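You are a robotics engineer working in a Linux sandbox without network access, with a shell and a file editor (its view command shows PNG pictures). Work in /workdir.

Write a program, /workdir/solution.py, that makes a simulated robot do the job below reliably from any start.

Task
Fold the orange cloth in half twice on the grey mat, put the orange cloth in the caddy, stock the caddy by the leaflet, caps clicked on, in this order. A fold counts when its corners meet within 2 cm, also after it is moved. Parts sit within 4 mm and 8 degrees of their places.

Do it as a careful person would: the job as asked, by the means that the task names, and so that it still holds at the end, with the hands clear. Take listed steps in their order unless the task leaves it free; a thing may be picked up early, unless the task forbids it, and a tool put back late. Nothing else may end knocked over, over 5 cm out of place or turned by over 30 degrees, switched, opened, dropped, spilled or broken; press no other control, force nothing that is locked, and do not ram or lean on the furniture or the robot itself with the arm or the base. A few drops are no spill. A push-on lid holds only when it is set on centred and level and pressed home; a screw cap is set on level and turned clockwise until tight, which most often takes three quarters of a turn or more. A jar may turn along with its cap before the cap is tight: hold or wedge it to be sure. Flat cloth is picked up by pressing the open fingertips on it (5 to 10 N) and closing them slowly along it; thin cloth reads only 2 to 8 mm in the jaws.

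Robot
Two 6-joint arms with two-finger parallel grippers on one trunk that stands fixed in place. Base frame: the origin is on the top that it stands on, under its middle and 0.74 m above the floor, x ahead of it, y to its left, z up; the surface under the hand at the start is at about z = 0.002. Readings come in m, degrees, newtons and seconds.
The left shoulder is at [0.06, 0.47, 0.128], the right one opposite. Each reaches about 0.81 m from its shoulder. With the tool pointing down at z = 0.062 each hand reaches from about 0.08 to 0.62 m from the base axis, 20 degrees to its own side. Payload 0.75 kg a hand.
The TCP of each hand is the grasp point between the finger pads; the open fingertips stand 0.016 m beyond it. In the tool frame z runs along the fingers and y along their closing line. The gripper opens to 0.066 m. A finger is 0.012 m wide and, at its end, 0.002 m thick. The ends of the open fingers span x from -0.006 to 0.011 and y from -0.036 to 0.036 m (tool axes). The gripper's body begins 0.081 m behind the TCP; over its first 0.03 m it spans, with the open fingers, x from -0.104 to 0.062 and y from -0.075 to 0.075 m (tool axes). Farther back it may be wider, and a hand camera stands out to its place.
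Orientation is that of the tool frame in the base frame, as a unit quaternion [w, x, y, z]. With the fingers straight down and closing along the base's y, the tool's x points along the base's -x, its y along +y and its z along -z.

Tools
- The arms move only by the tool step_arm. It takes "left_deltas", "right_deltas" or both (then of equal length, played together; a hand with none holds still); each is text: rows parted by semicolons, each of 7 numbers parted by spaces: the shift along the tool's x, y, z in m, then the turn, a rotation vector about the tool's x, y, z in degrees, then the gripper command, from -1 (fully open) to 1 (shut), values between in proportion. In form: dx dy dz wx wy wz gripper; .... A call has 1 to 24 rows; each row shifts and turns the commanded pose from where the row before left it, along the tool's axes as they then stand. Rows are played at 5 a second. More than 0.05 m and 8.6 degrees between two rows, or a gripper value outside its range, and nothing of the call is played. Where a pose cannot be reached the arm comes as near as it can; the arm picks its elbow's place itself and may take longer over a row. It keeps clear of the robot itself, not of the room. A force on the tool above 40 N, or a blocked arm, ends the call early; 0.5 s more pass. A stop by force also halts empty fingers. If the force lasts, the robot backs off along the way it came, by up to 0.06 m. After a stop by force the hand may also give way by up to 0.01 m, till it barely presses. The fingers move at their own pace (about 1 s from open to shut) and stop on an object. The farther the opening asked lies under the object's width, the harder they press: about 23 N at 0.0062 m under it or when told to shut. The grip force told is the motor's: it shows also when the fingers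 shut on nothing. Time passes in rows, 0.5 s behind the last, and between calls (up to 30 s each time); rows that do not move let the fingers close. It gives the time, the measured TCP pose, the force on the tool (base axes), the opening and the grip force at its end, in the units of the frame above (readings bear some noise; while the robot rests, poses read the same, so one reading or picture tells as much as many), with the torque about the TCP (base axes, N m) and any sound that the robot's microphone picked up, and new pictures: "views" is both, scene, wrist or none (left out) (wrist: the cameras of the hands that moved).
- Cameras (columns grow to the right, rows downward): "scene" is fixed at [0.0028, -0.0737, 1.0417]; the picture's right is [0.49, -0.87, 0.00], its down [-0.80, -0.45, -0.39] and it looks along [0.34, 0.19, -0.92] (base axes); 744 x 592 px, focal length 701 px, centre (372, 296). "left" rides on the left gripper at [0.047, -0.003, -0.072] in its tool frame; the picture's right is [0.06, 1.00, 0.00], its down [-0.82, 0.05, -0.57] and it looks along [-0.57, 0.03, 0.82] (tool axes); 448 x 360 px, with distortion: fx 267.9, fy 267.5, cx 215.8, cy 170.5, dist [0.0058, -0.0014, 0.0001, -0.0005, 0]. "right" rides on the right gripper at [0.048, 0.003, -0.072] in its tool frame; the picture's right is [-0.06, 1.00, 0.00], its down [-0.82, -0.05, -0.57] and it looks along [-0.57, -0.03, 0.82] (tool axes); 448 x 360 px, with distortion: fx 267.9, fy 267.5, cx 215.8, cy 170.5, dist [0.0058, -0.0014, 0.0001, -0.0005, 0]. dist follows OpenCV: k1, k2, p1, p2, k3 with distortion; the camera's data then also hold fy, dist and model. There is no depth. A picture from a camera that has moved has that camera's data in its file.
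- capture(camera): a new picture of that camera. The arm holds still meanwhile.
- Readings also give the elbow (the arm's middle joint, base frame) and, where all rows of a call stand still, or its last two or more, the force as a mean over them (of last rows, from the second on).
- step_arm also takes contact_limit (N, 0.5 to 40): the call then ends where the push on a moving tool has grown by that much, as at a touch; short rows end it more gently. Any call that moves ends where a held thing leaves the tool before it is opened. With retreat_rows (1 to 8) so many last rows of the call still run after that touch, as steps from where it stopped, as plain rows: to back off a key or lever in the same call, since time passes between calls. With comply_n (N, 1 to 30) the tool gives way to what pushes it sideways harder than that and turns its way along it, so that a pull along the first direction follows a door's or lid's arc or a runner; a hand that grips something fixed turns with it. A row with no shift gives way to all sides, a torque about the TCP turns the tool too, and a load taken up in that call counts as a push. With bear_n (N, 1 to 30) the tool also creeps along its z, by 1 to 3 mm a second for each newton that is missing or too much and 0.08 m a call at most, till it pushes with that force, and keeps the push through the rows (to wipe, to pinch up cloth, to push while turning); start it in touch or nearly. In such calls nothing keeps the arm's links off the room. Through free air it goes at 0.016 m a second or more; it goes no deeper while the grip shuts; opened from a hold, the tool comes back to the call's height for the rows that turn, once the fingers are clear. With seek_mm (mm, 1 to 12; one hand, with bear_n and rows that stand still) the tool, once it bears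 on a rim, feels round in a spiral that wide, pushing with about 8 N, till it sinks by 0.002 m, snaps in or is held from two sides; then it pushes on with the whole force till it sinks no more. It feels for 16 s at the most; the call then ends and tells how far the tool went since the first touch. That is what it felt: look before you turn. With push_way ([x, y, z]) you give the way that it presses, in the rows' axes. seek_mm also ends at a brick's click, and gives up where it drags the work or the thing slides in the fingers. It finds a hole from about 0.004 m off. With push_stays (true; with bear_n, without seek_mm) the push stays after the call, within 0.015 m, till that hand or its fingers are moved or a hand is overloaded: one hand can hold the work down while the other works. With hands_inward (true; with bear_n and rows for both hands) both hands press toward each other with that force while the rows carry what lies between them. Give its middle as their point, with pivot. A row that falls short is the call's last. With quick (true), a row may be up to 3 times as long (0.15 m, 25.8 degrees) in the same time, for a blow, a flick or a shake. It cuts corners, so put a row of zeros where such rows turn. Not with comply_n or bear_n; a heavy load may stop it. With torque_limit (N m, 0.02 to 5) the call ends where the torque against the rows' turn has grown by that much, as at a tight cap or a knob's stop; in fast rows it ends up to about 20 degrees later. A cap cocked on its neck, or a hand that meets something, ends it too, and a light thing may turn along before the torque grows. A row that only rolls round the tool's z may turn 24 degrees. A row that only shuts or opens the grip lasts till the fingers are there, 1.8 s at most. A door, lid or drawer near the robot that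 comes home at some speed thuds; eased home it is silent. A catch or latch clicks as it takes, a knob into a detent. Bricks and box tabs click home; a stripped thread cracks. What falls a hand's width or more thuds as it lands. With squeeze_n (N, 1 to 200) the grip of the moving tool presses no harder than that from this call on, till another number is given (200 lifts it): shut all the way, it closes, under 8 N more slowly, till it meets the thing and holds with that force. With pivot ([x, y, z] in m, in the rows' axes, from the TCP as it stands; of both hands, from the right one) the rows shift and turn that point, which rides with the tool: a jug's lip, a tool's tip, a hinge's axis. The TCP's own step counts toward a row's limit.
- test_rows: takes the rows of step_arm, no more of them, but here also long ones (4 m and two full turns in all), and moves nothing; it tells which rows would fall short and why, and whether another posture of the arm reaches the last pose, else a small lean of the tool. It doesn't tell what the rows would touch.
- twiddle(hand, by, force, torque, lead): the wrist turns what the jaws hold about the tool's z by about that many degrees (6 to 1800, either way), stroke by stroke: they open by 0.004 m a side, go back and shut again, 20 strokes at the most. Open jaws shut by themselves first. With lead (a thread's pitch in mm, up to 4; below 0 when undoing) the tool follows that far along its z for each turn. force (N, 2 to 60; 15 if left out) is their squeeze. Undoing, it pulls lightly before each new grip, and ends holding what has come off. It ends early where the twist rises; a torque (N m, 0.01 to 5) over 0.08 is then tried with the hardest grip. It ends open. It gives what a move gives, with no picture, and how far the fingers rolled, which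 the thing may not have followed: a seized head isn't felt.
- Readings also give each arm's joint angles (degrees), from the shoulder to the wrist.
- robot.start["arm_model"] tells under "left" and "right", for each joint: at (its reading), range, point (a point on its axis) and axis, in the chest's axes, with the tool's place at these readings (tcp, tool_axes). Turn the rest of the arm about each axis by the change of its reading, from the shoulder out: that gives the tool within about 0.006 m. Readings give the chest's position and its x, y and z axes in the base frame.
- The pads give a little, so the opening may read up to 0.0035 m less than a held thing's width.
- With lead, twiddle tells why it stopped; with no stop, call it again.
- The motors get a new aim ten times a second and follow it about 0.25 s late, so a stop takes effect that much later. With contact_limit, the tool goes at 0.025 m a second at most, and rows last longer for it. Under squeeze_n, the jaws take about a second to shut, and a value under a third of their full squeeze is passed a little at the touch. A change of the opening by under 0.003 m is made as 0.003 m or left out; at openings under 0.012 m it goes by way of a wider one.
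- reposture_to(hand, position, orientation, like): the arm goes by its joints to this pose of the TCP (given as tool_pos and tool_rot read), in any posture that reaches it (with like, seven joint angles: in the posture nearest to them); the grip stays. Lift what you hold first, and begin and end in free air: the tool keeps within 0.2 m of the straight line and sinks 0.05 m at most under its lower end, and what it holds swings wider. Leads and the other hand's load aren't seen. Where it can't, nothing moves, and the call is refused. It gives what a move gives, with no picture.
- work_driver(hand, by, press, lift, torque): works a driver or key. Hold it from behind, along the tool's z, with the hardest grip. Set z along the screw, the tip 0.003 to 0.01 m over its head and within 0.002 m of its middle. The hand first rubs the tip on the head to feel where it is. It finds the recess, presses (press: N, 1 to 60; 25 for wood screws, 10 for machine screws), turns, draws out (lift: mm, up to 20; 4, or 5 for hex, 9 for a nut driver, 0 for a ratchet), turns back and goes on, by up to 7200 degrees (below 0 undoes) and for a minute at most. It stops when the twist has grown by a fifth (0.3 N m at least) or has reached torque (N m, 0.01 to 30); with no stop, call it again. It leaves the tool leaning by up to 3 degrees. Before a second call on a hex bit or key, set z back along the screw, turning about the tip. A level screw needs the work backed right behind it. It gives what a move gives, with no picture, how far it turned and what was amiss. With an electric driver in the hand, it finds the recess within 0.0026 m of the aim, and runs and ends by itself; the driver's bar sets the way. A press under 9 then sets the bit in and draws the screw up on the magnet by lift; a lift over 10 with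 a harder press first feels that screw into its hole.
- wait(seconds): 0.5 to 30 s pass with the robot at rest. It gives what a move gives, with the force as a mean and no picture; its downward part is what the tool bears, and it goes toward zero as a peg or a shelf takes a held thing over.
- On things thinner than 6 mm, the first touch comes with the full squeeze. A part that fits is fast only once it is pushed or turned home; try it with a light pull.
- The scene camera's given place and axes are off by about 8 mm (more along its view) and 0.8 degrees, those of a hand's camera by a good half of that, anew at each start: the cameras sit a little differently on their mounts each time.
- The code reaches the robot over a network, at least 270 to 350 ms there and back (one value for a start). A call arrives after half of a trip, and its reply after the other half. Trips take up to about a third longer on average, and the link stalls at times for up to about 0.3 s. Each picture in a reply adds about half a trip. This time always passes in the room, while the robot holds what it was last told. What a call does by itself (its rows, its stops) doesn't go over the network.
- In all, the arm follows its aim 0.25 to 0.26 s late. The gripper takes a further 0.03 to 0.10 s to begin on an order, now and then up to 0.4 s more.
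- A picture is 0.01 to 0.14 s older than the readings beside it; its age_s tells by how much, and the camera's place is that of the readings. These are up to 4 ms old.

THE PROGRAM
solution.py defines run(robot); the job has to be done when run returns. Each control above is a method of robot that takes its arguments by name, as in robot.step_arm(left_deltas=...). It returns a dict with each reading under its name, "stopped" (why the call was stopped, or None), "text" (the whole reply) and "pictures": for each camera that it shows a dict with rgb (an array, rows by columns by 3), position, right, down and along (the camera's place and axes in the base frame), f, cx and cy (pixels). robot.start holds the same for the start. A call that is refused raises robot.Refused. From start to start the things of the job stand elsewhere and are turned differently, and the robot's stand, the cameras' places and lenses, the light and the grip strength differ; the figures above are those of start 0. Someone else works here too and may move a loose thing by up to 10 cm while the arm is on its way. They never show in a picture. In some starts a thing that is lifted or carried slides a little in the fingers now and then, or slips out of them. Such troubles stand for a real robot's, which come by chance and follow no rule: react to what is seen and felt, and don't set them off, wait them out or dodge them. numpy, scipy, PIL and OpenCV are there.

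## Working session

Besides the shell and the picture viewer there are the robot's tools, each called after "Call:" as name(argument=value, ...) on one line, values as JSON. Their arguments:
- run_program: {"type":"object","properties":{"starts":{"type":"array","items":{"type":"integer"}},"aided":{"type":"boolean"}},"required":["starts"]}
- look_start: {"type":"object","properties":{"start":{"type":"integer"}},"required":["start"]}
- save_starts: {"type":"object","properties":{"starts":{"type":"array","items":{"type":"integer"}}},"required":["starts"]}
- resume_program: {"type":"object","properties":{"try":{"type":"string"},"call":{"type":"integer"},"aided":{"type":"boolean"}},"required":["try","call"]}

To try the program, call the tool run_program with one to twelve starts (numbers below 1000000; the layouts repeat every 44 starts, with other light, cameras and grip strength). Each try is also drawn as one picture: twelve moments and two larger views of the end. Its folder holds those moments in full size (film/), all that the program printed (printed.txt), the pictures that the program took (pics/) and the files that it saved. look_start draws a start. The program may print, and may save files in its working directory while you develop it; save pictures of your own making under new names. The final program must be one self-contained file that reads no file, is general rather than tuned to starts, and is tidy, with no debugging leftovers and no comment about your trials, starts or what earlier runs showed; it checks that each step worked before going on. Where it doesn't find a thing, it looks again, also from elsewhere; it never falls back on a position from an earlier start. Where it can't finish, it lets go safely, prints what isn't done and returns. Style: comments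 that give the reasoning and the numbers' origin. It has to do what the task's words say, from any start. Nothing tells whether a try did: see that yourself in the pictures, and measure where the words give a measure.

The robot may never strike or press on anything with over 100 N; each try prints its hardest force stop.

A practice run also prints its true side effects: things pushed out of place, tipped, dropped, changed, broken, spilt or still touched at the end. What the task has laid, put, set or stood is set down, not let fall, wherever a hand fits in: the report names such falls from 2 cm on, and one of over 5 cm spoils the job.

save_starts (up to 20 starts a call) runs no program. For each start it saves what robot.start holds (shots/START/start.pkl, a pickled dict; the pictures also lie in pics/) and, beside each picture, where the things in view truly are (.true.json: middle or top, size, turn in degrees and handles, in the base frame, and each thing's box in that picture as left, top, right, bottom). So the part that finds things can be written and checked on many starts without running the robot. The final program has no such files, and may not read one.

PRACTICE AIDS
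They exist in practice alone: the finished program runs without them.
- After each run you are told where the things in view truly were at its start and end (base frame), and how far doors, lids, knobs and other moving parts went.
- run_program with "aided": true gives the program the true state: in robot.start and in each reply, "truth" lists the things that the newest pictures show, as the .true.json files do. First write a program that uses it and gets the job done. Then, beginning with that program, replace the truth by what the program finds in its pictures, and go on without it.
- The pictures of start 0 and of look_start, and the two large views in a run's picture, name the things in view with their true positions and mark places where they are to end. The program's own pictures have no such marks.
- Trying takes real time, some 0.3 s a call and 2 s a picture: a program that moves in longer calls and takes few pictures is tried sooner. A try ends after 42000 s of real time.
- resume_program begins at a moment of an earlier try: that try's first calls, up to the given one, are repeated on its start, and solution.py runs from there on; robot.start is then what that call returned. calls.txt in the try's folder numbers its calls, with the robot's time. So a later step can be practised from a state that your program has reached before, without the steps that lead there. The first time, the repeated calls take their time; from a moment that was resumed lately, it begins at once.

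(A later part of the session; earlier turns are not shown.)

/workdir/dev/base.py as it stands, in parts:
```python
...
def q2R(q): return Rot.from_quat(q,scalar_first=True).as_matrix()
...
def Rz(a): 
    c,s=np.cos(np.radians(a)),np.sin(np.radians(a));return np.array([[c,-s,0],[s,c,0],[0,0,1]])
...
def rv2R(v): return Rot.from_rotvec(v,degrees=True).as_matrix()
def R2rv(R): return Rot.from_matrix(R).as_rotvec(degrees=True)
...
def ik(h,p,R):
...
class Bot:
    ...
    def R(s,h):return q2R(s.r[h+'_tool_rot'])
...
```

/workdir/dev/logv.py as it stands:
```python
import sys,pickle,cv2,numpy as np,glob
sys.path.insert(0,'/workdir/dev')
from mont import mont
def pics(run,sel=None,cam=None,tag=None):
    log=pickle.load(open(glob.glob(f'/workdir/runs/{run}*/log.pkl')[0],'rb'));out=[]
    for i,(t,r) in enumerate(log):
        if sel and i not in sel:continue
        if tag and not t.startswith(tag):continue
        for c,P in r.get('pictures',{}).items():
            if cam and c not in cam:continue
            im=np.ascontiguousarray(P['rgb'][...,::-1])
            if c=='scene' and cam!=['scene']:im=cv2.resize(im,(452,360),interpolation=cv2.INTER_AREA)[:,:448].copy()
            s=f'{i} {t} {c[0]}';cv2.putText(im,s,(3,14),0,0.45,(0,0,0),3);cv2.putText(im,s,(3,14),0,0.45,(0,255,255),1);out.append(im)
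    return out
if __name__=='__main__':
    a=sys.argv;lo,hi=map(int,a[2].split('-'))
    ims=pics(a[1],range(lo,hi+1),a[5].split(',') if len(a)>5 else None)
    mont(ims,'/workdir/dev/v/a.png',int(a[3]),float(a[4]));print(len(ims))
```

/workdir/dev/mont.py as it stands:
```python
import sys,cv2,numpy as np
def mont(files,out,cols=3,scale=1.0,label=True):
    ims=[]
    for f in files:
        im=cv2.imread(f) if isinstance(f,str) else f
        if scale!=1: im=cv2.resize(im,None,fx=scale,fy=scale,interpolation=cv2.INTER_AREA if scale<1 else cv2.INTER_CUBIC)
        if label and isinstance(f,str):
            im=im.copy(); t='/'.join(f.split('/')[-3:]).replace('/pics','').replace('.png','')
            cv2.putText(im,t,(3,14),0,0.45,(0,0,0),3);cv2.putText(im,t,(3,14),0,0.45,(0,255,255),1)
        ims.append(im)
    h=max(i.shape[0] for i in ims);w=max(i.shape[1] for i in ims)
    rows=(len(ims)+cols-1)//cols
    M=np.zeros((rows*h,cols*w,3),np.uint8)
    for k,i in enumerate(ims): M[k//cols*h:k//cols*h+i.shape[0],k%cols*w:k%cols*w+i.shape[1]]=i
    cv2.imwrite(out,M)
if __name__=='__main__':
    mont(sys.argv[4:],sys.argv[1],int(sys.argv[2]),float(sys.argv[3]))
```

View /workdir/dev/v/a.png

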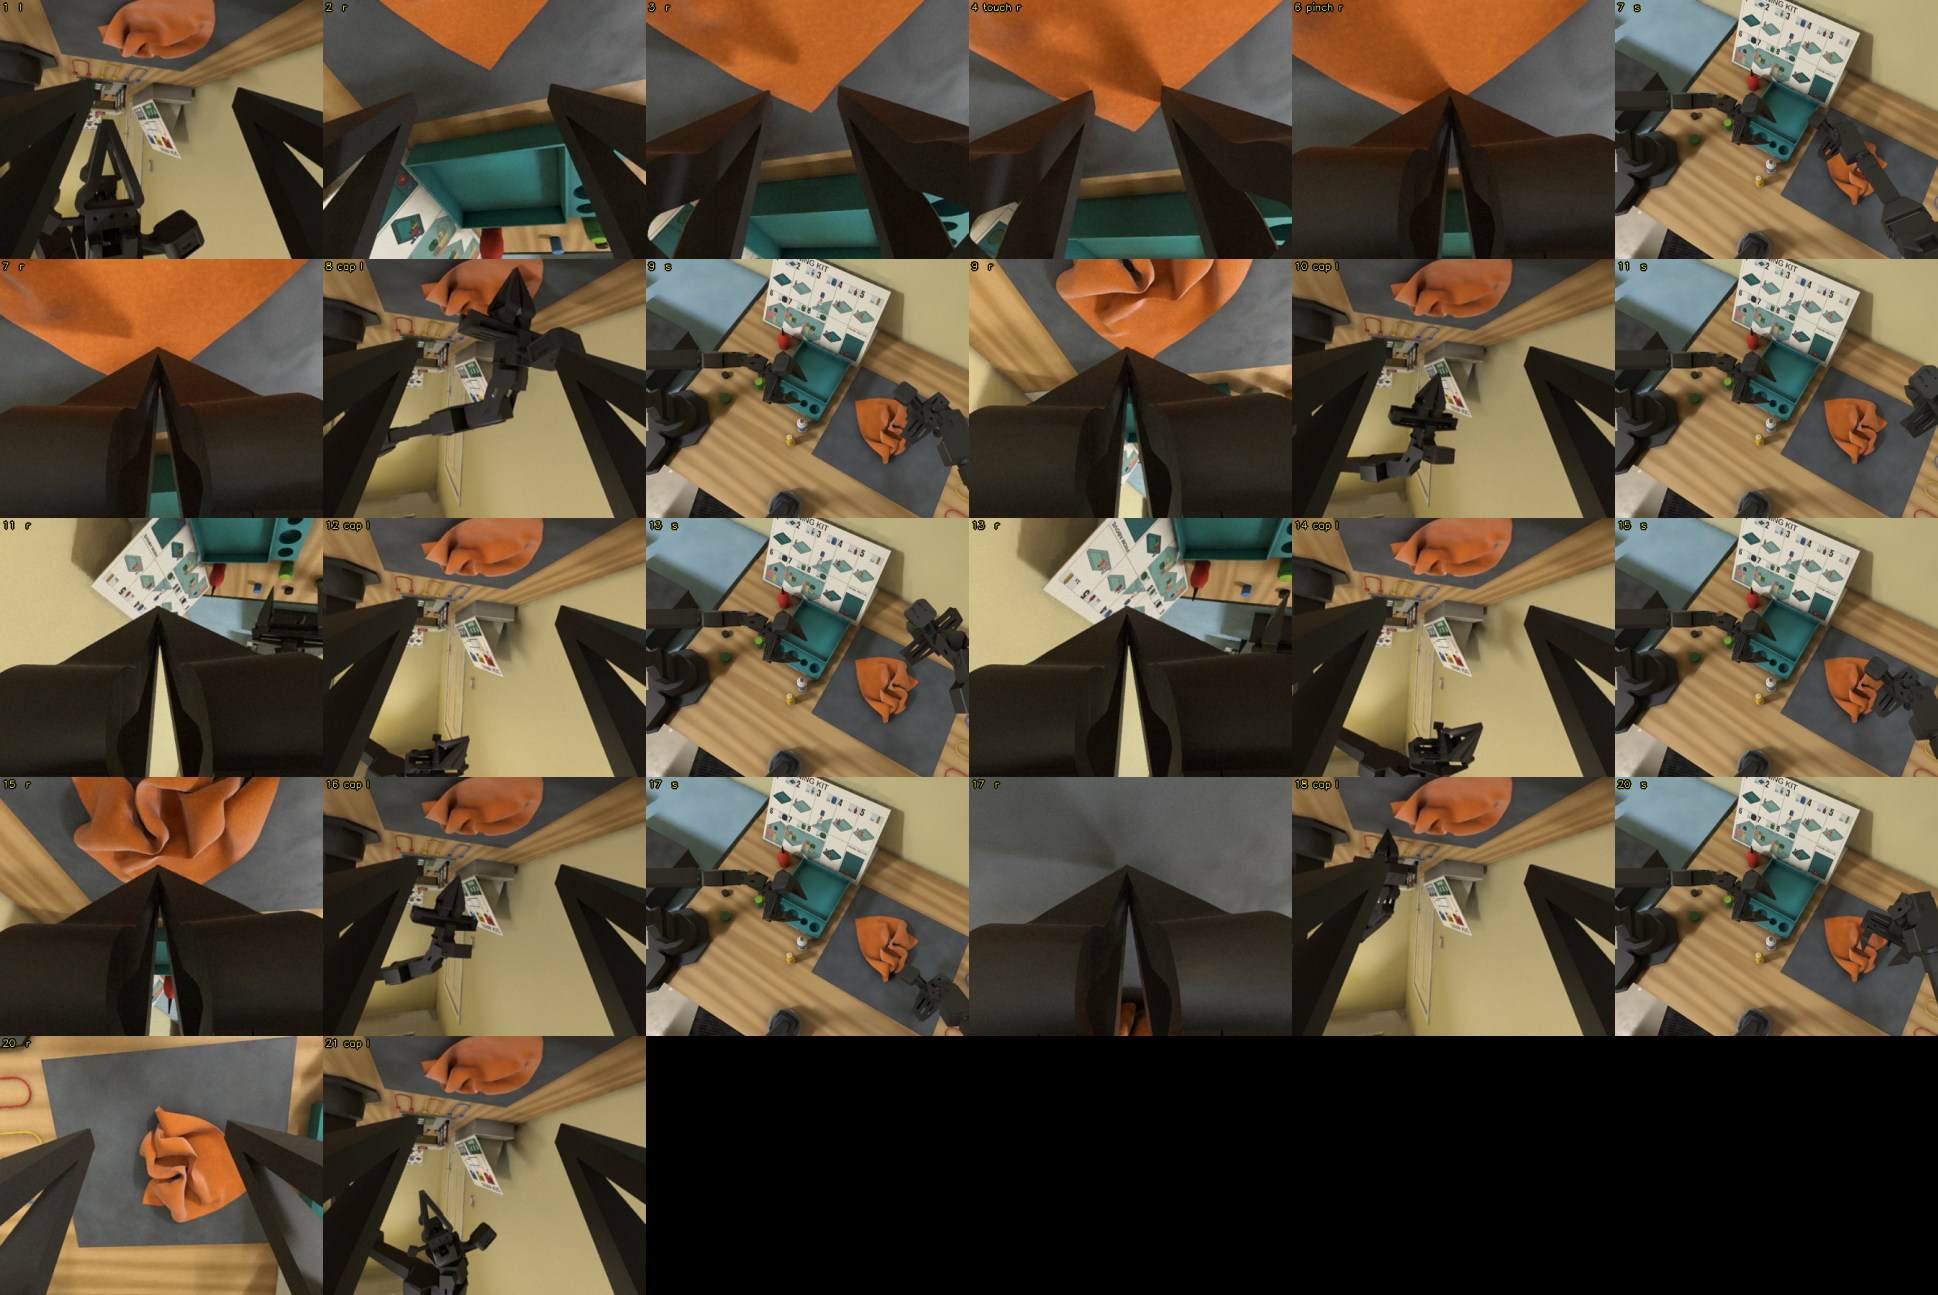

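```bash
cd /workdir; python3 - <<'E'
import sys;sys.path.insert(0,'dev')
from logv import *
log=pickle.load(open('runs/004_start0/log.pkl','rb'))
for i in (4,6):print([l for l in log[i][1]['text'].split('\n') if not l.startswith(('left','right_','chest'))])
ims=pics('003_start0',[28,35,36,43])
mont(ims,'dev/v/a.png',2,2.0)
E
```

```text
['time_s: 9.8', "right joints allow a turn about the tool's z of: [200.0, -140.0]", "stopped in row 8 (right hand): the force on the tool changed by as much as was asked; the commanded pose now lies on the row's line, as far along as the tool got"]
['time_s: 13.8', "right joints allow a turn about the tool's z of: [200.0, -140.0]"]
```

View /workdir/dev/v/a.png

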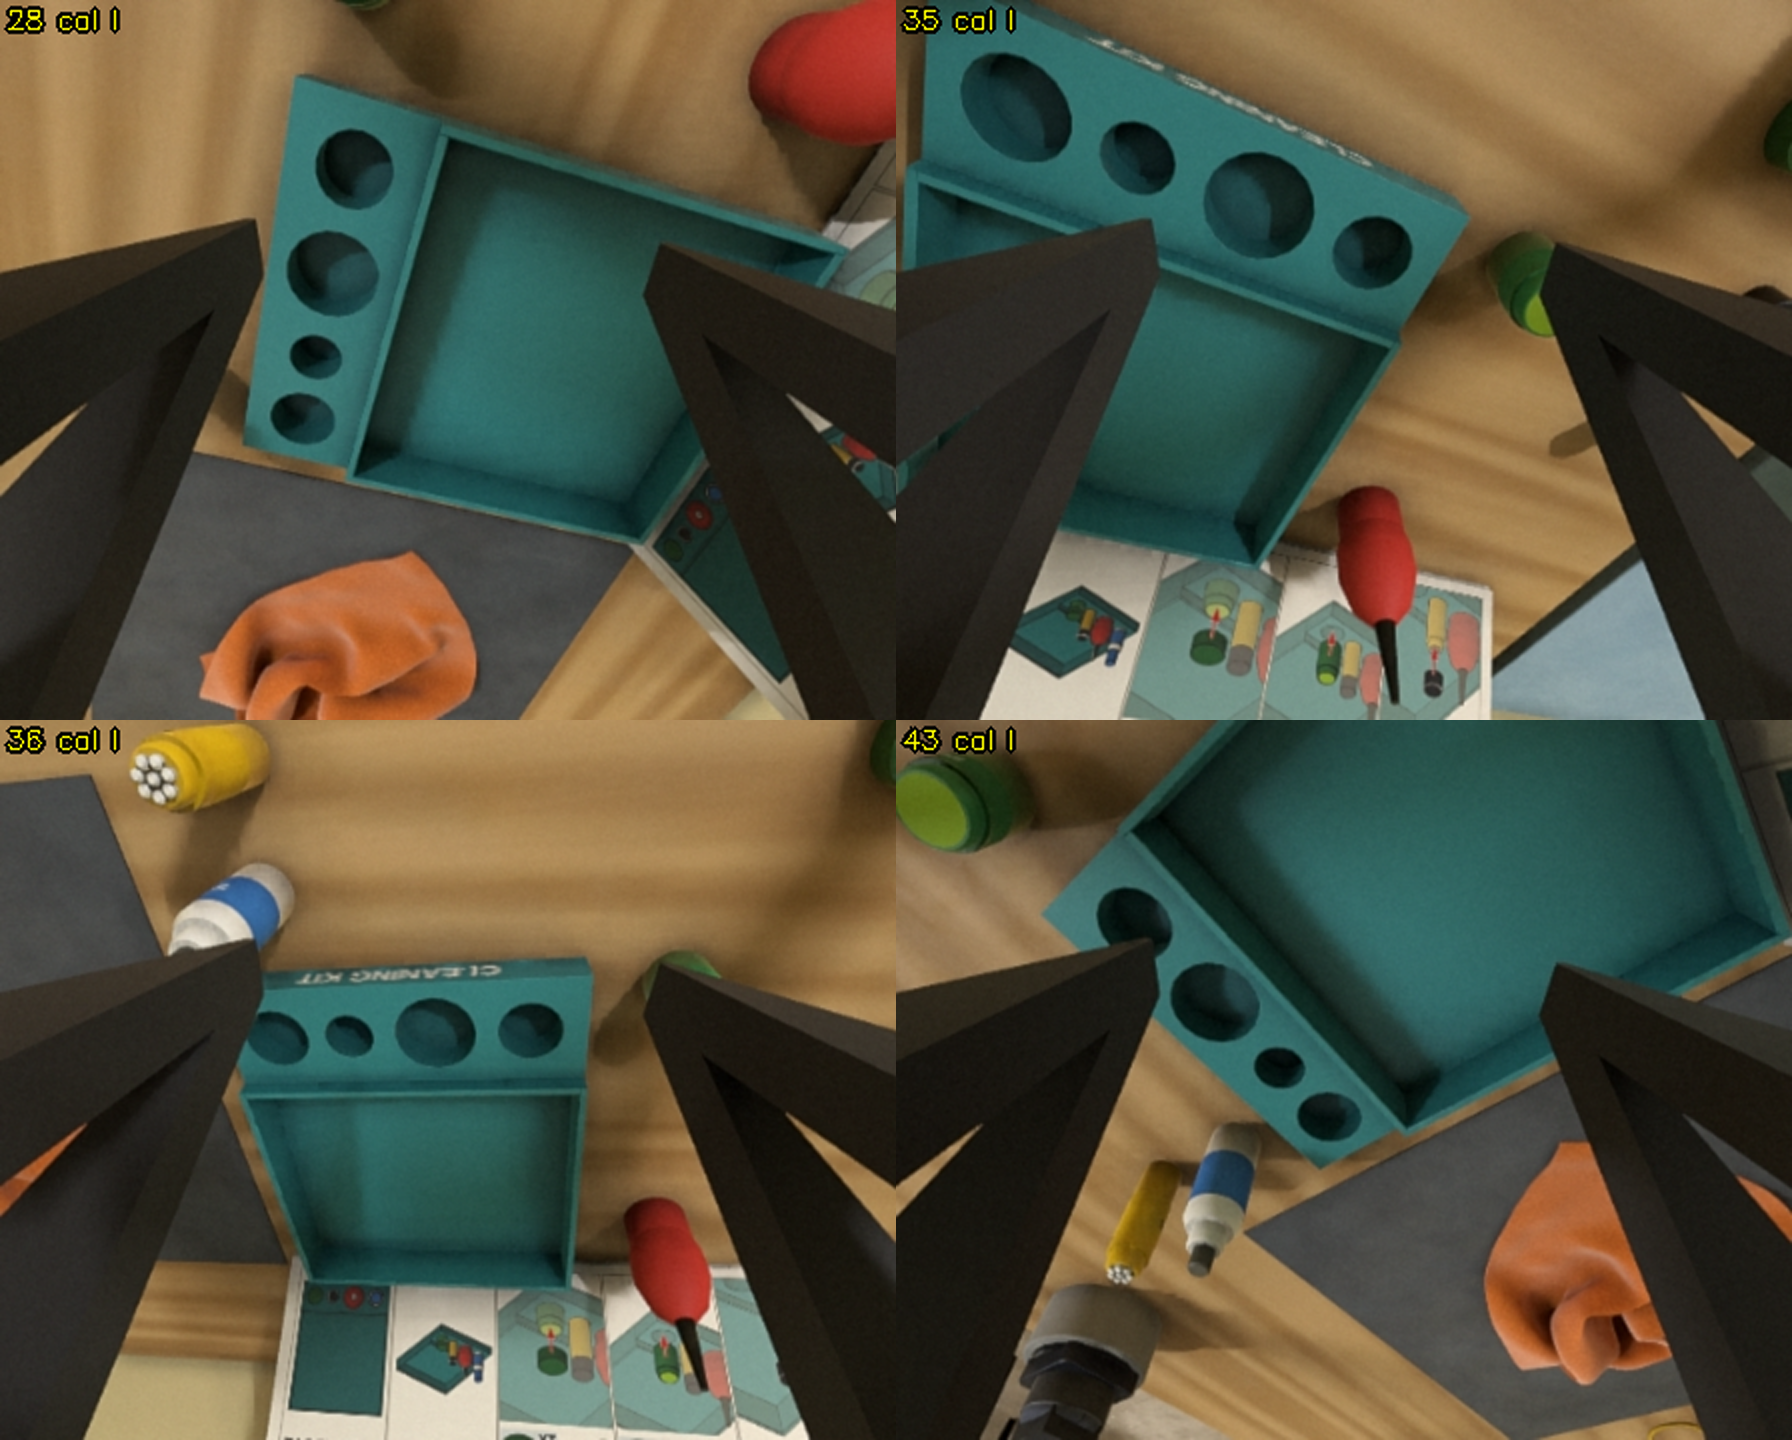

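```bash
cd /workdir; cat > dev/cal1.py <<'E'
import sys;sys.path.insert(0,'/workdir/dev')
from base import *
from scipy.ndimage import map_coordinates
from scipy.optimize import least_squares
class V:
    def __init__(s,r,h):
        P=r['pictures'][h];s.h=h;s.rgb=P['rgb'];s.P=P
        s.tp=np.array(r[h+'_tool_pos']);s.tR=q2R(r[h+'_tool_rot']);s.q=ik(h,s.tp,s.tR);s.F=np.array(r[h+'_contact_force'])
        s.c=np.array(P['position']);s.R=Rot.from_matrix(np.array([P['right'],P['down'],P['along']]).T).as_matrix()
        s.c0,s.R0=s.c.copy(),s.R.copy()
        f=cv2.GaussianBlur(s.rgb.astype(np.float32),(0,0),0.7)+4;L=np.log(f)
        s.lum=np.log(f.mean(2));s.teal=(f[...,1]-f[...,0])/f.sum(2)*3;s.warm=(f[...,0]-f[...,2])/f.sum(2)*3
        m=np.zeros((360,448),np.uint8)
        cv2.fillPoly(m,[np.array([[0,115],[150,92],[155,160],[70,360],[0,360]]),np.array([[448,130],[305,98],[298,165],[375,360],[448,360]])],1);s.free=m==0
    def proj(s,X,c=None,R=None):
        d=(X-(s.c if c is None else c))@(s.R if R is None else R);z=np.maximum(d[...,2],.01);x=d[...,0]/z;y=d[...,1]/z;r2=np.minimum(x*x+y*y,2)
        k1,k2,p1,p2,_=s.P['dist'];k=1+k1*r2+k2*r2*r2
        return np.stack([s.P['f']*(x*k+2*p1*x*y+p2*(r2+2*x*x))+s.P['cx']-.5,s.P['fy']*(y*k+p1*(r2+2*y*y)+2*p2*x*y)+s.P['cy']-.5],-1)
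G0=np.array([.026, -.094, -.072,-.025,.025,.068, .0175,.0225,.0145,.0185])
def box_edges(lo,hi):
    E=[]
    for a in range(3):
        b,c=(a+1)%3,(a+2)%3
        for sb in(0,1):
            for sc in(0,1):
                p=np.zeros(3);p[b]=(lo,hi)[sb][b];p[c]=(lo,hi)[sc][c];q=p.copy();p[a]=lo[a];q[a]=hi[a]
                E.append((p,q,np.eye(3)[b]*(2*sb-1),np.eye(3)[c]*(2*sc-1)))
    return E
def caddy_pts(G):
    X,T,N1,N2,K=[],[],[],[],[]
    for k,(lo,hi) in enumerate((([-.1,-.125,0],[.1,-.063,G[0]]),([-.1,-.063,0],[.1,.125,.034]))):
        for p,q,n1,n2 in box_edges(np.array(lo),np.array(hi)):
            if p[1]==q[1]==-.063:continue
            n=24 if p[0]!=q[0] else (22 if k else 7) if p[1]!=q[1] else 3
            for t in (np.arange(n)+.5)/n:X.append(p+(q-p)*t);T.append((q-p)/np.linalg.norm(q-p));N1.append(n1);N2.append(n2);K.append(0)
    for i in range(4):
        for a in np.arange(24)*np.pi/12:
            d=np.array([np.cos(a),np.sin(a),0]);X.append(np.array([G[2+i],G[1],G[0]])+d*G[6+i]);T.append([-d[1],d[0],0]);N1.append(-d);N2.append(-d);K.append(1)
    return map(np.array,(X,T,N1,N2,K))
def mat_pts():
    X,T,N=[],[],[]
    for p,q,n1,n2 in box_edges(np.array([-.208,-.188,0]),np.array([.208,.188,.001])):
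        if p[2]>0 and q[2]>0:
            for t in (np.arange(40)+.5)/40:X.append(p+(q-p)*t);T.append((q-p)/np.linalg.norm(q-p));N.append(n1 if n1[2]==0 else n2)
    return map(np.array,(X,T,N))
def search(v,X,T,N,F,rng,thr,lo=None):
    """F falls along the outward normal N"""
    u=v.proj(X);t=v.proj(X+T*1e-3)-u;t/=np.linalg.norm(t,axis=1)[:,None]+1e-9;n=t[:,::-1]*[1,-1]
    n*=np.sign(((v.proj(X+N*1e-3)-u)*n).sum(1))[:,None]
    s=np.arange(-rng-2,rng+2.1,.5);S=u[:,None]+s[None,:,None]*n[:,None]
    pr=sum(map_coordinates(F,[S[...,1]+k*t[:,1:],S[...,0]+k*t[:,:1]],order=1,mode='nearest') for k in(-1.5,0,1.5))/3
    g=pr[:,:-4]-pr[:,4:];s=s[2:-2]
    fr=cv2.erode(v.free.astype(np.uint8),np.ones((5,5)),borderValue=0)
    g=g*map_coordinates(fr,[S[:,2:-2,1],S[:,2:-2,0]],order=0,cval=0)
    i=np.clip(np.argmax(g*(1-.3*np.abs(s)/rng),1),1,len(s)-2);a=np.arange(len(X));g0,g1,g2=g[a,i-1],g[a,i],g[a,i+1]
    good=(g1>thr)&(g0>0)&(g2>0)&((X-v.c)@v.R[:,2]>.03)
    d=s[i]+.5*np.clip(.5*(g0-g2)/np.minimum(g0-2*g1+g2,-1e-6),-1,1)
    return good,u+d[:,None]*n,n
def measure(v,cad,mat,G,rng):
    out=[]
    X,T,N1,N2,K=caddy_pts(G);R=Rz(cad['yaw']);X=X@R.T+[*cad['centre'][:2],cad['foot_top_z'][0]];T,N1,N2=T@R.T,N1@R.T,N2@R.T
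    f1,f2=((v.c-X)*N1).sum(1)>0,((v.c-X)*N2).sum(1)>0
    i=np.where((K==0)&(f1!=f2))[0];g,u,n=search(v,X[i],T[i],(N1+N2)[i],v.teal,rng,.15);out.append((i[g],X[i][g],u[g],n[g]))
    i=np.where(K==1)[0];g,u,n=search(v,X[i],T[i],N1[i],v.lum,min(rng,8),.12);g&=map_coordinates(v.teal,u.T[::-1],order=1)>.3;out.append((i[g],X[i][g],u[g],n[g]))
    X,T,N=mat_pts();R=Rz(mat['yaw']);X=X@R.T+[*mat['top'][:2],0];g,u,n=search(v,X,T@R.T,N@R.T,-v.warm,rng,.15);out.append((np.where(g)[0],X[g],u[g],n[g]))
    return out
def fit(v,cad,mat,G,rngs=(30,20,12,8,5,3,3)):
    for rng in rngs:
        M=measure(v,cad,mat,G,rng);X,u,n=[np.concatenate([m[k] for m in M]) for k in(1,2,3)]
        if len(X)<20:return None
        pw=3 if rng>10 else .3
        def res(x):return np.r_[((v.proj(X,v.c0+x[:3]*1e-3,rv2R(x[3:])@v.R0)-u)*n).sum(1),x[:3]/8*pw,x[3:]/4*pw]
        o=least_squares(res,np.r_[(v.c-v.c0)*1e3,R2rv(v.R@v.R0.T)],loss='cauchy',f_scale=max(.5,rng/6))
        v.c=v.c0+o.x[:3]*1e-3;v.R=rv2R(o.x[3:])@v.R0
    v.M=M;v.x=o.x;v.e=o.fun[:-6];v.sd=np.sqrt(np.diag(np.linalg.inv(o.jac.T@o.jac)))*.4
    return o.x
def load(run):
    log=pickle.load(open(f'/workdir/runs/{run}/log.pkl','rb'));T={t['name']:t for t in log[1][1]['truth']}
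    return [V(r,h) for t,r in log if t=='cal' for h in r['pictures']],T['teal cleaning caddy'],T['grey mat']
if __name__=='__main__':
    from mont import mont
    D=[load(f'003_start{s}') for s in(0,3,5)];G=G0.copy()
    for it in range(3):
        for Vs,cad,mat in D:
            for v in Vs:v.ok=fit(v,cad,mat,G,(30,20,12,8,5,3,3) if it!=2 else (4,3,2)) is not None
        def res(G):
            X=next(iter(caddy_pts(G)));o=[]
            for Vs,cad,mat in D:
                Xw=X@Rz(cad['yaw']).T+[*cad['centre'][:2],0]
                for v in Vs:
                    if v.ok and v.h=='left':
                        for i,_,u,n in v.M[:2]:o.append(((v.proj(Xw[i])-u)*n).sum(1))
            return np.concatenate(o)
        G=least_squares(res,G,loss='cauchy',f_scale=1,x_scale=1e-3).x;print(G*1000)
    ims=[]
    for v in D[0][0]:
        if not v.ok:continue
        print(v.h,np.round(v.q),np.round(v.x,1),np.round(v.sd,1),len(v.e),np.round(np.median(abs(v.e)),2))
        im=cv2.resize(v.rgb[...,::-1],None,fx=1,fy=1)
        for m in v.M:
            for p in v.proj(m[1]):cv2.circle(im,tuple(int(round(a)) for a in p),1,(0,0,255),-1)
        ims.append(im)
    mont(ims[::4],'dev/v/a.png',4,1);pickle.dump((D,G),open('dev/cal1.pkl','wb'))
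E
time python3 dev/cal1.py
```

```text
[ 25.562  -94.3367 -71.5769 -21.9303  26.4391  68.9814  16.3482  21.4863  12.9373  17.8275]
[ 25.444  -94.3331 -71.6962 -21.3064  26.6857  69.155   16.2939  21.4373  12.9692  17.7151]
[ 25.3103 -94.3218 -71.582  -21.0585  26.9542  69.3654  16.319   21.4605  12.9607  17.6826]
right [ 55. -10. 110.   0.  81.  11.] [ 2.5 -4.1 -6.8 -0.6 -0.4 -0.6] [0.9 1.1 1.2 0.1 0.2 0.1] 116 0.25
right [ 13.  -8. 102.  16. 100.  -8.] [ 1.6  1.  -3.2 -1.3  0.9 -0.2] [0.6 0.5 0.5 0.1 0.1 0. ] 83 0.15
right [ 27. -11. 107.   1.  84. -24.] [ 1.4 -0.9 -4.6 -0.9  0.4 -0.9] [1.8 0.6 0.9 0.1 0.3 0.1] 113 0.31
right [ 61.   7.  92.   2.  72. 114.] [ 1.4 -0.3 -4.6 -0.5 -0.1 -0.5] [0.5 1.3 1.  0.2 0.1 0.1] 80 0.14
right [39. -3. 98.  1. 85.  2.] [ 4.4  0.6 -1.5 -1.2  0.6 -0.8] [1.6 1.8 1.4 0.2 0.3 0.2] 72 0.19
right [ 65. -11. 103.  -4.  86.  82.] [ 3.5  1.4 -3.8 -0.9 -0.2 -0.8] [0.5 1.3 0.4 0.2 0.1 0.1] 71 0.08
right [ 50.  -8. 102.   0.  86.  20.] [ 3.  -1.7 -3.8 -1.   0.  -0.7] [0.6 0.9 0.3 0.1 0.1 0.1] 97 0.17
right [ 45.  29.  65.  14. 102.  67.] [-1.1 -0.5 -4.9 -1.3  0.  -0.5] [2.5 0.8 0.5 0.1 0.3 0.1] 44 0.09
right [ 62.  31.  42.   0. 108. 101.] [ 3.6  2.  -3.6 -0.9  0.2 -0.9] [2.5 0.8 1.8 0.1 0.4 0.1] 93 0.15
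right [ 58. -24. 110.  -5.  89.  24.] [ 2.8 -4.7 -6.7 -0.5 -0.4 -0.7] [0.8 1.  1.3 0.1 0.2 0.1] 117 0.2
right [66.  7. 75. -0. 97. 82.] [ 10.  -10.3  10.9  -0.2   1.7   0.1] [0.9 0.9 1.1 0.1 0.2 0.1] 124 0.33
right [ 71.  21.  73. -11.  90. 121.] [ 1.7 -1.1 -5.4 -0.6 -0.7 -0.6] [0.5 0.7 1.3 0.2 0.1 0.1] 69 0.1
right [ 26.   6.  84.   1.  90. -60.] [ 4.9 -4.5 -4.4 -0.8  0.5 -0.5] [0.8 0.5 0.3 0.  0.1 0. ] 265 0.47
right [ 39. -26. 115.  12.  75.  63.] [ 2.3  0.5 -4.3 -0.8  0.5 -0.4] [0.6 0.7 0.6 0.1 0.1 0.1] 98 0.12
right [ 62.  15.  81.   0.  83. 108.] [ 1.1 -0.3 -5.5 -0.8 -0.3 -0.5] [0.6 0.7 0.9 0.1 0.1 0.1] 68 0.12
right [ 49. -23. 115.   0.  88.  35.] [ 1.8 -1.1 -5.8 -1.1 -0.3 -0.6] [3.6 1.9 5.7 0.1 0.8 0.1] 68 0.08
left [-27.   2.  82.  -0.  97.  47.] [ 1.8 -1.8 -4.5  2.   2.9 -1.1] [0.6 0.2 0.4 0.  0.1 0. ] 149 0.11
left [-26.   2.  86.   5.  88.  83.] [-3.   0.7 -6.4  2.1  2.4 -0.7] [0.7 0.5 0.7 0.1 0.1 0.1] 198 0.2
left [-49.   5.  86.  -0.  89. -29.] [ 7.8  6.  -3.8  1.7  2.1 -1.2] [0.4 0.5 0.4 0.1 0.1 0. ] 179 0.37
left [-40.   5.  91.   2.  86.  37.] [ 3.4  1.6 -4.6  2.2  2.5 -1.5] [0.4 0.4 0.5 0.1 0.1 0. ] 174 0.32
left [-42.  -6.  93.   0.  93. -20.] [ 5.9  4.1 -4.8  1.7  2.2 -1.3] [0.6 0.8 0.8 0.2 0.1 0.1] 136 0.37
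left [-34.  -6. 101. -23.  81. -14.] [ 3.5  0.6 -5.4  1.   1.5 -2.1] [0.3 0.5 0.5 0.1 0.1 0. ] 230 0.39
left [-60.   1.  92.   0.  87. -88.] [10.2 15.8 -5.7  0.8  1.2 -2. ] [0.5 0.7 0.5 0.1 0.1 0.1] 170 0.23
left [-49.  20.  71.  21.  91.  46.] [ 3.6  2.6 -5.5  2.9  2.2 -0. ] [0.6 0.5 0.2 0.1 0.1 0. ] 139 0.26
left [-67.   8.  74.   0.  99. -76.] [ 9.9 18.7 -1.1  0.6  1.2 -2.1] [0.5 1.  0.6 0.2 0.1 0.1] 182 0.21
left [-30. -17. 115.   7.  73.  41.] [ 172.4   -1.2 -148.9  -17.2    9.8  -18.6] [0.6 0.7 0.6 0.1 0.2 0.1] 92 0.28
left [-55.   3.  98.   0.  79. -77.] [ 9.4 14.4 -6.3  0.5  1.3 -2.1] [0.3 0.7 0.3 0.2 0.1 0.1] 162 0.33
left [-60. -13. 109.  -4.  77. -51.] [  9.    2.8 -10.5   2.7   0.6  -1.9] [0.3 0.6 0.6 0.1 0.1 0.1] 185 0.41
left [-43. -10. 105.  -0.  85.   5.] [ 5.   2.  -4.9  2.3  1.9 -2. ] [0.5 0.5 0.6 0.1 0.1 0.1] 167 0.36
left [-56.   1.  95.   2.  68. -90.] [16.7 12.2 -2.6  1.1  2.6 -1.7] [0.7 0.6 0.5 0.1 0.2 0.1] 136 0.25
left [-63.   2.  88.   0.  90. -94.] [ 9.  17.8 -5.   0.7  0.9 -2.1] [0.7 0.9 0.5 0.1 0.2 0.1] 166 0.22
left [-57.  16.  69. -13.  93. -87.] [12.2 16.1  1.4  0.1  2.1 -2.5] [0.6 0.9 0.4 0.2 0.1 0.1] 170 0.29
left [-47.  13.  75.  -0.  93. -24.] [ 9.   8.3 -4.7  1.   2.5 -1.3] [0.5 0.7 0.5 0.1 0.1 0.1] 161 0.33
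left [-50.   9.  81. -16.  92. -71.] [10.  15.1 -3.7 -0.1  2.  -2.7] [0.5 0.9 0.4 0.2 0.1 0.1] 165 0.28
left [-38.  22.  68.  -0.  91.  93.] [-4.   2.6 -4.8  2.6  1.6 -1.1] [0.4 0.3 0.2 0.  0.1 0. ] 192 0.37
left [-39. -26. 109.  -1.  85.  25.] [ 4.  -1.1 -4.5  2.7  2.2 -1.3] [0.5 0.2 0.6 0.  0.1 0. ] 243 0.21
left [-36.   4.  97.  -0.  80.  15.] [ 1.3 -2.8 -5.1  2.6  1.9 -1.3] [0.6 0.4 0.4 0.1 0.1 0.1] 118 0.28
left [ -65.   -1.  101.   12.   65. -106.] [16.4 11.2 -2.9  2.1  1.6 -1.4] [0.6 0.5 0.5 0.1 0.2 0.1] 154 0.29
left [-35. -18. 114. -12.  62.  56.] [ 2.4 -1.6 -4.7  2.6  2.  -1.8] [0.3 0.2 0.4 0.  0.1 0. ] 223 0.2
left [-74.  33.  42.   1. 102. -53.] [15.9 -4.2  1.8  3.6  2.1 -0.5] [0.6 0.5 0.7 0.1 0.1 0. ] 169 0.37
left [-42.  21.  71.  -4.  78.  69.] [-2.1  1.1 -5.1  3.   1.3 -1.2] [0.4 0.2 0.2 0.  0.1 0. ] 153 0.36
left [  8. -14. 109. -35.  74. 120.] [-0.4 -6.8 -6.   0.5  1.8 -2.6] [0.5 0.2 0.4 0.  0.1 0. ] 208 0.29
left [-60. -23. 122.  -0.  58.   1.] [ 7.8  0.4 -4.1  3.4  1.2 -1.5] [0.3 0.2 0.5 0.  0.1 0.1] 210 0.26
left [-69.  -2.  98.   2.  70. -10.] [ 7.4  0.1  2.   3.8  1.4 -1. ] [0.5 0.3 0.5 0.1 0.1 0.1] 169 0.28
left [ 29. -21. 112. -38.  89. 145.] [-0.8 -5.9 -4.6 -0.3  1.4 -2.5] [0.5 0.3 0.5 0.  0.1 0. ] 279 0.29
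left [-53. -19. 109.  -3.  70.  16.] [ 5.2  0.3 -3.2  3.3  1.4 -1.6] [0.3 0.2 0.4 0.  0.1 0. ] 216 0.25
real	0m30.709s
user	0m31.074s
sys	0m1.112s
```

View /workdir/dev/v/a.png

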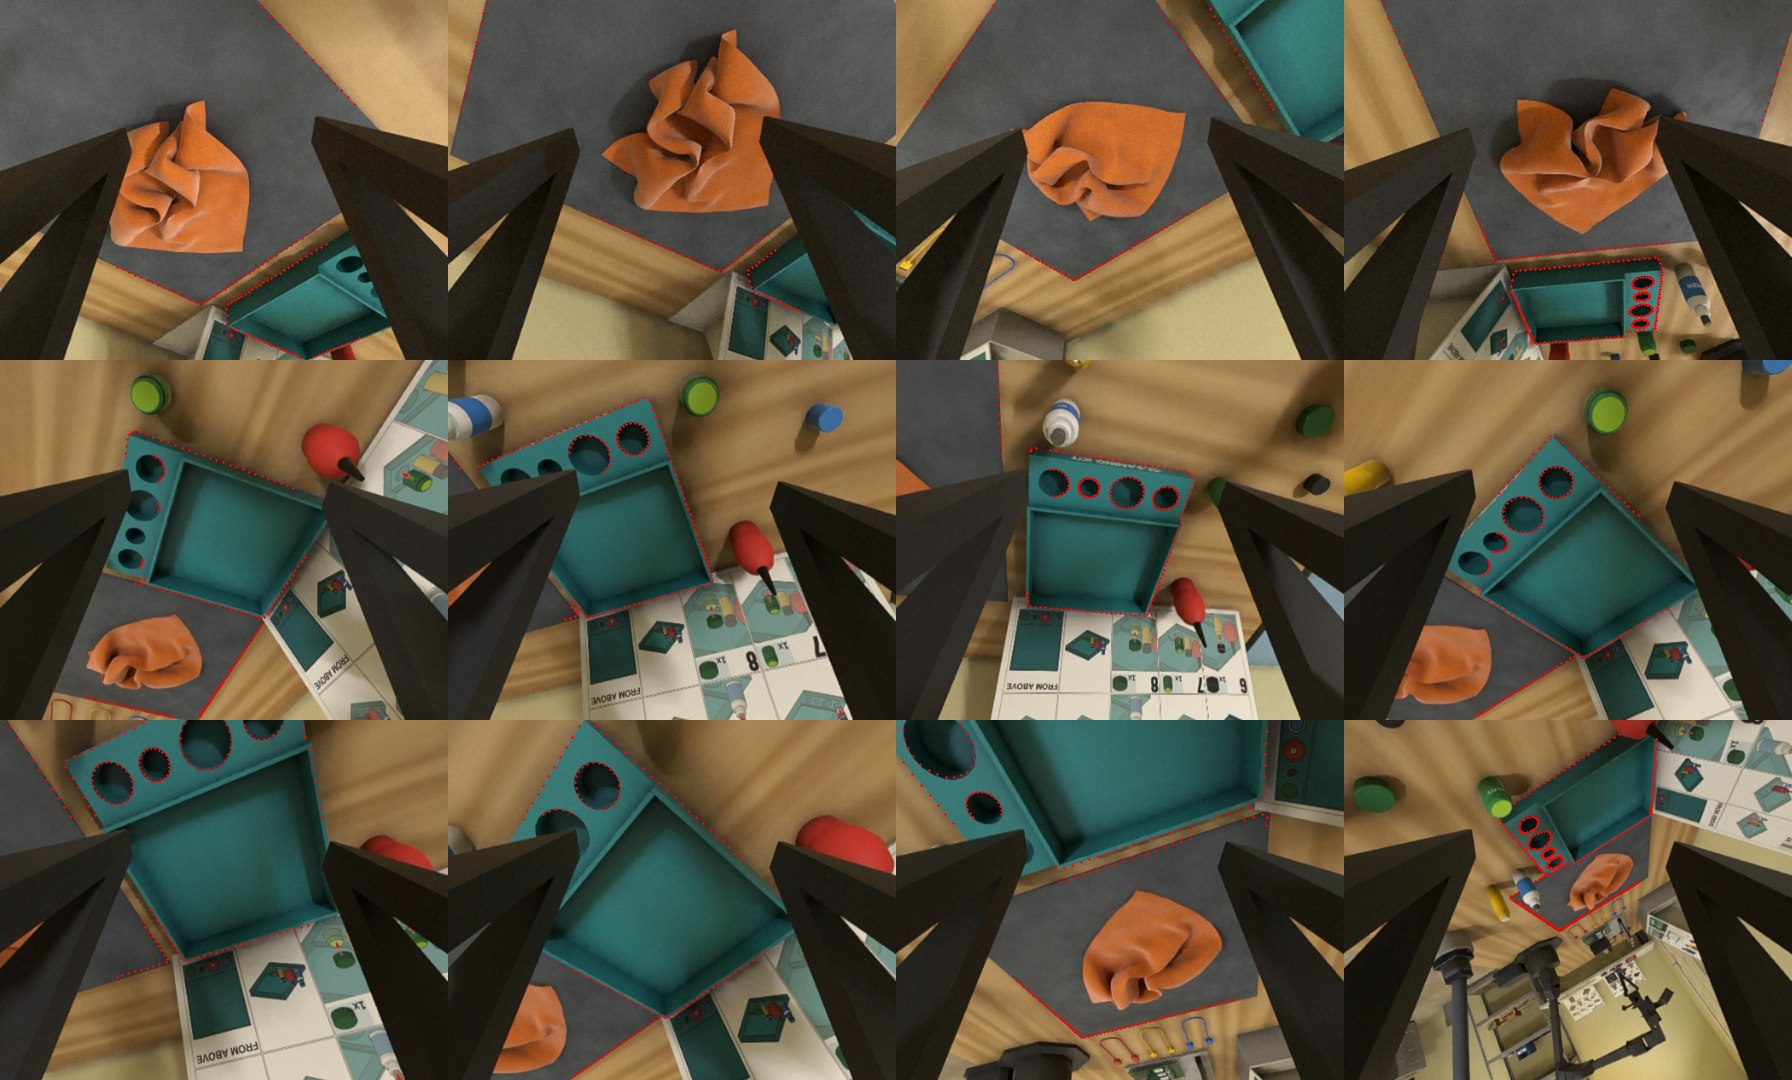

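```bash
cd /workdir; cat > dev/cal2.py <<'E'
from cal1 import *
import cal1,__main__
__main__.V=V
D,G=pickle.load(open('/workdir/dev/cal1.pkl','rb'))
def grav(h,q):
    p,R,O,A=fk(h,q,True);e,w=O[2],O[3]
    M=[(2,(SH[h]+e)/2,.8),(3,(e+w)/2,.6),(5,w+R[:,2]*.07,.5),(6,w+R@[-.06,0,.1],.1)]
    return np.array([sum(m*9.81*np.cross(c-O[j],[0,0,-1])@A[j] for k,c,m in M if k>j) for j in range(6)])
MC={'left':(np.array([.0474,-.003,-.0714]),),'right':(np.array([.0475,.003,-.0711]),)}
def mount(Vs):
    return np.mean([v.tR.T@(v.c0-v.tp) for v in Vs],0),Rot.from_matrix([v.tR.T@v.R0 for v in Vs]).mean().as_matrix()
def campose(v,x,mode):
    q=v.q+x[:6]
    if 'g' in mode:q=q+v.tau*x[12:18]
    if 's' in mode:q=q+np.tanh(v.tau/.05)*x[18:24]
    if 'c' in mode:q=q+x[24:30]*np.radians(v.q-v.qm)
    p,R=fk(v.h,q)
    if 'b' in mode:B=rv2R([*x[30:32],0]);p=SH[v.h]+B@(p-SH[v.h])+x[32:35]*1e-3;R=B@R
    return p+R@(v.mc+x[6:9]*1e-3),R@rv2R(x[9:12])@v.mR
SD=np.r_[[3]*6,[4]*3,[.4]*3,[1]*3,[5]*3,[1]*6,[2]*6,[1,1,3,3,3]]
def fitarm(Vs,mode):
    mc,mR=mount(Vs);qm=np.mean([v.q for v in Vs],0)
    for v in Vs:v.mc,v.mR,v.qm=mc,mR,qm;v.tau=grav(v.h,v.q);v.all=[np.concatenate([m[k] for m in v.M])[::2] for k in(1,2,3)]
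    def res(x):
        return np.concatenate([((v.proj(v.all[0],*campose(v,x,mode))-v.all[1])*v.all[2]).sum(1) for v in Vs]+[x/SD*.5])
    o=least_squares(res,np.zeros(35),loss='soft_l1',f_scale=1.,x_scale=SD,max_nfev=25)
    E=np.array([np.r_[(v.c-campose(v,o.x,mode)[0])*1e3,R2rv(v.R@campose(v,o.x,mode)[1].T)] for v in Vs])
    return o.x,np.median(abs(o.fun[:-35]))*1.48,E
if __name__=='__main__':
  np.set_printoptions(precision=2)
  for Vs,cad,mat in D:
    for h in('left','right'):
        W=[v for v in Vs if v.ok and v.h==h and abs(v.x[:3]).max()<30 and v.sd[:3].max()<3]
        for mode in('','g','gs','gc','gb'):
            x,r,E=fitarm(W,mode);print(h,len(W),mode,'px %.2f'%r,'err',np.median(abs(E),0)*1.48,'off',x[:6],'mnt',x[6:12],'g',x[12:18] if 'g' in mode else '',x[18:24] if 's' in mode else x[24:30] if 'c' in mode else x[30:] if 'b' in mode else '')
E
cd dev; time python3 cal2.py
```

```text
left 29  px 1.42 err [2.3  5.83 4.89 0.78 0.65 0.5 ] off [ 0.88  1.24 -1.31  0.35  3.27  1.83] mnt [-6.51 -3.36  2.95  0.07  0.58  0.06] g  
left 29 g px 0.93 err [1.64 3.91 3.16 0.66 0.45 0.44] off [ 0.7   1.32 -4.08  0.53  3.01  1.83] mnt [-5.83 -2.17  3.81  0.22  0.47  0.05] g [ 0.   -0.06  1.11 -1.45  0.08 -5.99] 
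left 29 gs px 0.94 err [1.62 3.96 3.09 0.66 0.41 0.43] off [ 0.7   1.12 -3.45  0.53  2.99  1.83] mnt [-5.97 -2.13  3.97  0.23  0.49  0.05] g [-0.   -0.06  1.02 -1.67  0.46  6.39] [-0.    0.12 -0.34  0.04 -0.04 -0.62]
left 29 gc px 0.86 err [1.73 3.52 2.64 0.58 0.38 0.44] off [ 0.71  4.11 -5.59  0.52  2.76  1.86] mnt [-5.77 -1.94  3.1   0.25  0.57  0.05] g [ 0.   -0.85  1.76 -2.2  -0.48 -6.56] [-0.33  3.61 -0.01 -0.39  0.07 -0.1 ]
left 29 gb px 0.69 err [2.01 2.3  1.87 0.51 0.45 0.35] off [-0.08  0.42 -1.05  0.37  2.85  1.25] mnt [-6.45 -3.15  4.42  0.3   0.79  0.05] g [-0.    0.04  0.42  0.25  0.03 -3.01] [-0.61 -0.54  8.92  1.42 -1.88]
right 15  px 0.63 err [1.64 2.34 1.09 0.31 0.29 0.14] off [ 0.01  0.22 -0.36 -0.8   0.68  0.74] mnt [ 0.21 -0.66  4.68 -0.01  0.16  0.02] g  
right 15 g px 0.53 err [1.97 3.59 1.64 0.47 0.31 0.12] off [ 0.02  0.52 -2.37 -0.78  0.77  0.68] mnt [ 0.03 -2.05  4.73 -0.16  0.2   0.03] g [ 0.   -0.05  0.7  -0.71 -0.8   1.85] 
right 15 gs px 0.53 err [1.76 3.61 1.69 0.42 0.29 0.12] off [ 0.02  0.47 -2.35 -0.78  0.77  0.68] mnt [ 0.02 -1.98  4.61 -0.15  0.2   0.03] g [ 0.   -0.05  0.78 -0.03 -0.79  0.36] [-0.    0.05 -0.24 -0.06 -0.02  0.09]
right 15 gc px 0.53 err [1.81 3.15 1.71 0.43 0.3  0.08] off [ 0.02  1.26 -2.94 -0.79  0.72  0.66] mnt [ 0.31 -2.13  4.35 -0.16  0.23  0.03] g [ 0.   -0.24  0.92 -1.18 -1.22  4.61] [-0.17  0.73 -0.18 -0.32 -0.22 -0.05]
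right 15 gb px 0.48 err [1.25 2.85 1.46 0.37 0.16 0.13] off [ 0.34  0.55 -2.49 -0.79  0.76  0.97] mnt [ 0.26 -1.46  6.4  -0.14  0.21  0.03] g [ 0.    0.01  0.85  0.98 -0.34  7.09] [ 0.39 -0.3   3.02 -0.63  1.79]
left 28  px 1.52 err [4.01 6.43 3.43 0.73 0.59 0.46] off [-2.33 -0.98  0.56  3.63 -1.86 -0.93] mnt [-1.3   2.23  7.1   0.15  0.76 -0.03] g  
left 28 g px 1.09 err [2.32 5.12 2.62 0.75 0.44 0.41] off [-2.35 -2.4   0.98  3.64 -1.87 -1.08] mnt [-2.78  1.97  9.14  0.24  0.9  -0.03] g [-0.    0.21 -0.02  2.8  -0.77  4.94] 
left 28 gs px 1.02 err [2.38 4.42 2.61 0.72 0.44 0.44] off [-2.33 -1.65  0.89  3.63 -1.75 -1.06] mnt [-2.93  2.06  9.96  0.25  0.85 -0.03] g [-0.    0.21 -0.06  2.27 -1.79  1.51] [-0.   -0.78  0.1   0.11  0.19  0.08]
left 28 gc px 1.02 err [2.52 4.9  2.18 0.84 0.39 0.4 ] off [-2.35 -2.57  1.51  3.61 -1.7  -0.94] mnt [-3.18  1.62  8.56  0.14  0.8  -0.03] g [-0.    0.29 -0.28  3.71  0.16  3.69] [ 0.73 -0.12  0.23  0.79  0.25  0.03]
left 28 gb px 0.80 err [1.95 5.36 1.56 0.79 0.3  0.27] off [-1.4  -0.39 -3.94  3.82 -2.1  -0.3 ] mnt [-2.81  3.35  5.81  0.19  0.78 -0.03] g [-0.    0.1   1.34  0.28 -1.36 -1.24] [ -0.08   0.16 -11.    -0.54   0.49]
right 16  px 0.91 err [4.54 2.98 1.62 0.52 0.56 0.26] off [-1.17 -0.12 -0.16  1.63  1.55 -0.15] mnt [ 2.19  1.01  0.07  0.11  0.09 -0.01] g  
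right 16 g px 0.72 err [3.56 4.3  2.27 0.58 0.69 0.19] off [-1.11  0.33  2.19  1.6   1.91 -0.18] mnt [ 2.33 -0.76  2.06 -0.1   0.06  0.  ] g [-0.   -0.08 -1.07 -0.77  1.7   6.81] 
right 16 gs px 0.69 err [3.49 3.86 2.57 0.53 0.6  0.2 ] off [-1.14  0.3  -0.21  1.62  1.82 -0.23] mnt [ 2.7  -0.72  1.64 -0.08  0.05  0.  ] g [ 0.   -0.07 -0.14  1.05 -0.1  -0.62] [-0.    0.03 -0.02 -0.22  0.04  0.55]
right 16 gc px 0.74 err [3.61 4.94 2.36 0.55 0.61 0.2 ] off [-1.13  0.21  1.58  1.59  1.58 -0.29] mnt [ 3.31 -1.49  0.44 -0.13  0.17  0.01] g [ 0.   -0.02 -0.77 -3.75  1.14 13.47] [-0.31 -0.78 -0.58 -1.47 -0.16 -0.13]
right 16 gb px 0.51 err [1.27 2.46 1.51 0.33 0.15 0.16] off [-0.55 -0.71  0.78  1.58  2.03  0.31] mnt [ 5.44  1.16  1.02  0.03 -0.29 -0.  ] g [ 0.    0.   -0.38 -0.27  0.54  2.9 ] [-0.03  0.74  7.32 -1.38 -0.84]
left 30  px 1.07 err [1.84 4.86 3.52 0.47 0.51 0.47] off [ 0.33 -1.09  1.01 -1.84 -1.7   0.38] mnt [-3.34  3.68  5.9   0.12 -0.39 -0.02] g  
left 30 g px 0.83 err [1.42 4.36 3.27 0.59 0.5  0.31] off [ 0.37 -1.29  1.7  -1.88 -1.81  0.34] mnt [-3.76  3.36  4.05  0.12 -0.28 -0.02] g [-0.    0.06 -0.18  0.37 -1.17 -3.4 ] 
left 30 gs px 0.84 err [1.36 3.82 3.35 0.54 0.49 0.27] off [ 0.37 -1.07  1.55 -1.89 -1.82  0.34] mnt [-3.52  3.3   3.42  0.11 -0.28 -0.02] g [-0.    0.06 -0.2   0.88 -1.21  3.05] [-0.   -0.12  0.17 -0.1  -0.03 -0.46]
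left 30 gc px 0.75 err [1.4  3.73 3.12 0.55 0.44 0.29] off [ 0.36 -1.86  2.15 -1.85 -1.67  0.35] mnt [-3.75  3.6   4.8   0.17 -0.4  -0.02] g [-0.    0.22 -0.39  0.76 -0.46  4.  ] [ 0.25 -0.84 -0.08  0.18  0.14 -0.06]
left 30 gb px 0.69 err [1.6  2.02 2.21 0.34 0.47 0.29] off [ 0.55 -0.36 -1.55 -1.69 -1.61  0.51] mnt [-5.68  3.49  4.89 -0.   -0.08 -0.01] g [ 0.    0.04  0.66  0.22 -0.53 -2.84] [-0.55  0.16 -4.96  2.31 -0.22]
right 14  px 0.72 err [2.34 3.09 1.24 0.33 0.33 0.21] off [ 0.73  0.5  -0.5  -2.65  0.74 -2.21] mnt [ 4.82  1.7  -0.06 -0.01 -0.29 -0.05] g  
right 14 g px 0.68 err [2.02 3.79 1.81 0.44 0.47 0.18] off [ 0.79  0.71 -0.83 -2.66  1.04 -2.2 ] mnt [ 4.65  0.37  1.64 -0.18 -0.33 -0.04] g [ 0.   -0.05 -0.    0.12  0.75 -4.67] 
right 14 gs px 0.63 err [2.27 3.93 1.93 0.49 0.47 0.17] off [ 0.81  0.59 -2.23 -2.67  1.14 -2.19] mnt [ 4.66  0.15  2.47 -0.2  -0.34 -0.04] g [ 0.   -0.05  0.59  0.82 -1.56  0.02] [-0.    0.07 -0.23 -0.06  0.16 -0.07]
right 14 gc px 0.63 err [2.21 3.64 1.77 0.42 0.48 0.18] off [ 0.77  0.29 -0.6  -2.67  0.9  -2.26] mnt [ 5.63  0.05  0.76 -0.2  -0.31 -0.04] g [-0.    0.11 -0.08 -0.86  0.13  0.92] [-0.34 -1.01 -0.31 -0.57 -0.42 -0.09]
right 14 gb px 0.51 err [1.03 4.07 1.37 0.36 0.18 0.11] off [ 1.21 -0.14 -1.6  -2.67  0.96 -1.83] mnt [ 6.28  0.98  0.28 -0.19 -0.43 -0.04] g [-0.    0.06  0.56  1.13 -0.06 -1.36] [ 0.1   0.16  5.72  0.08 -0.21]
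real	0m24.720s
user	0m45.642s
sys	0m0.659s
```

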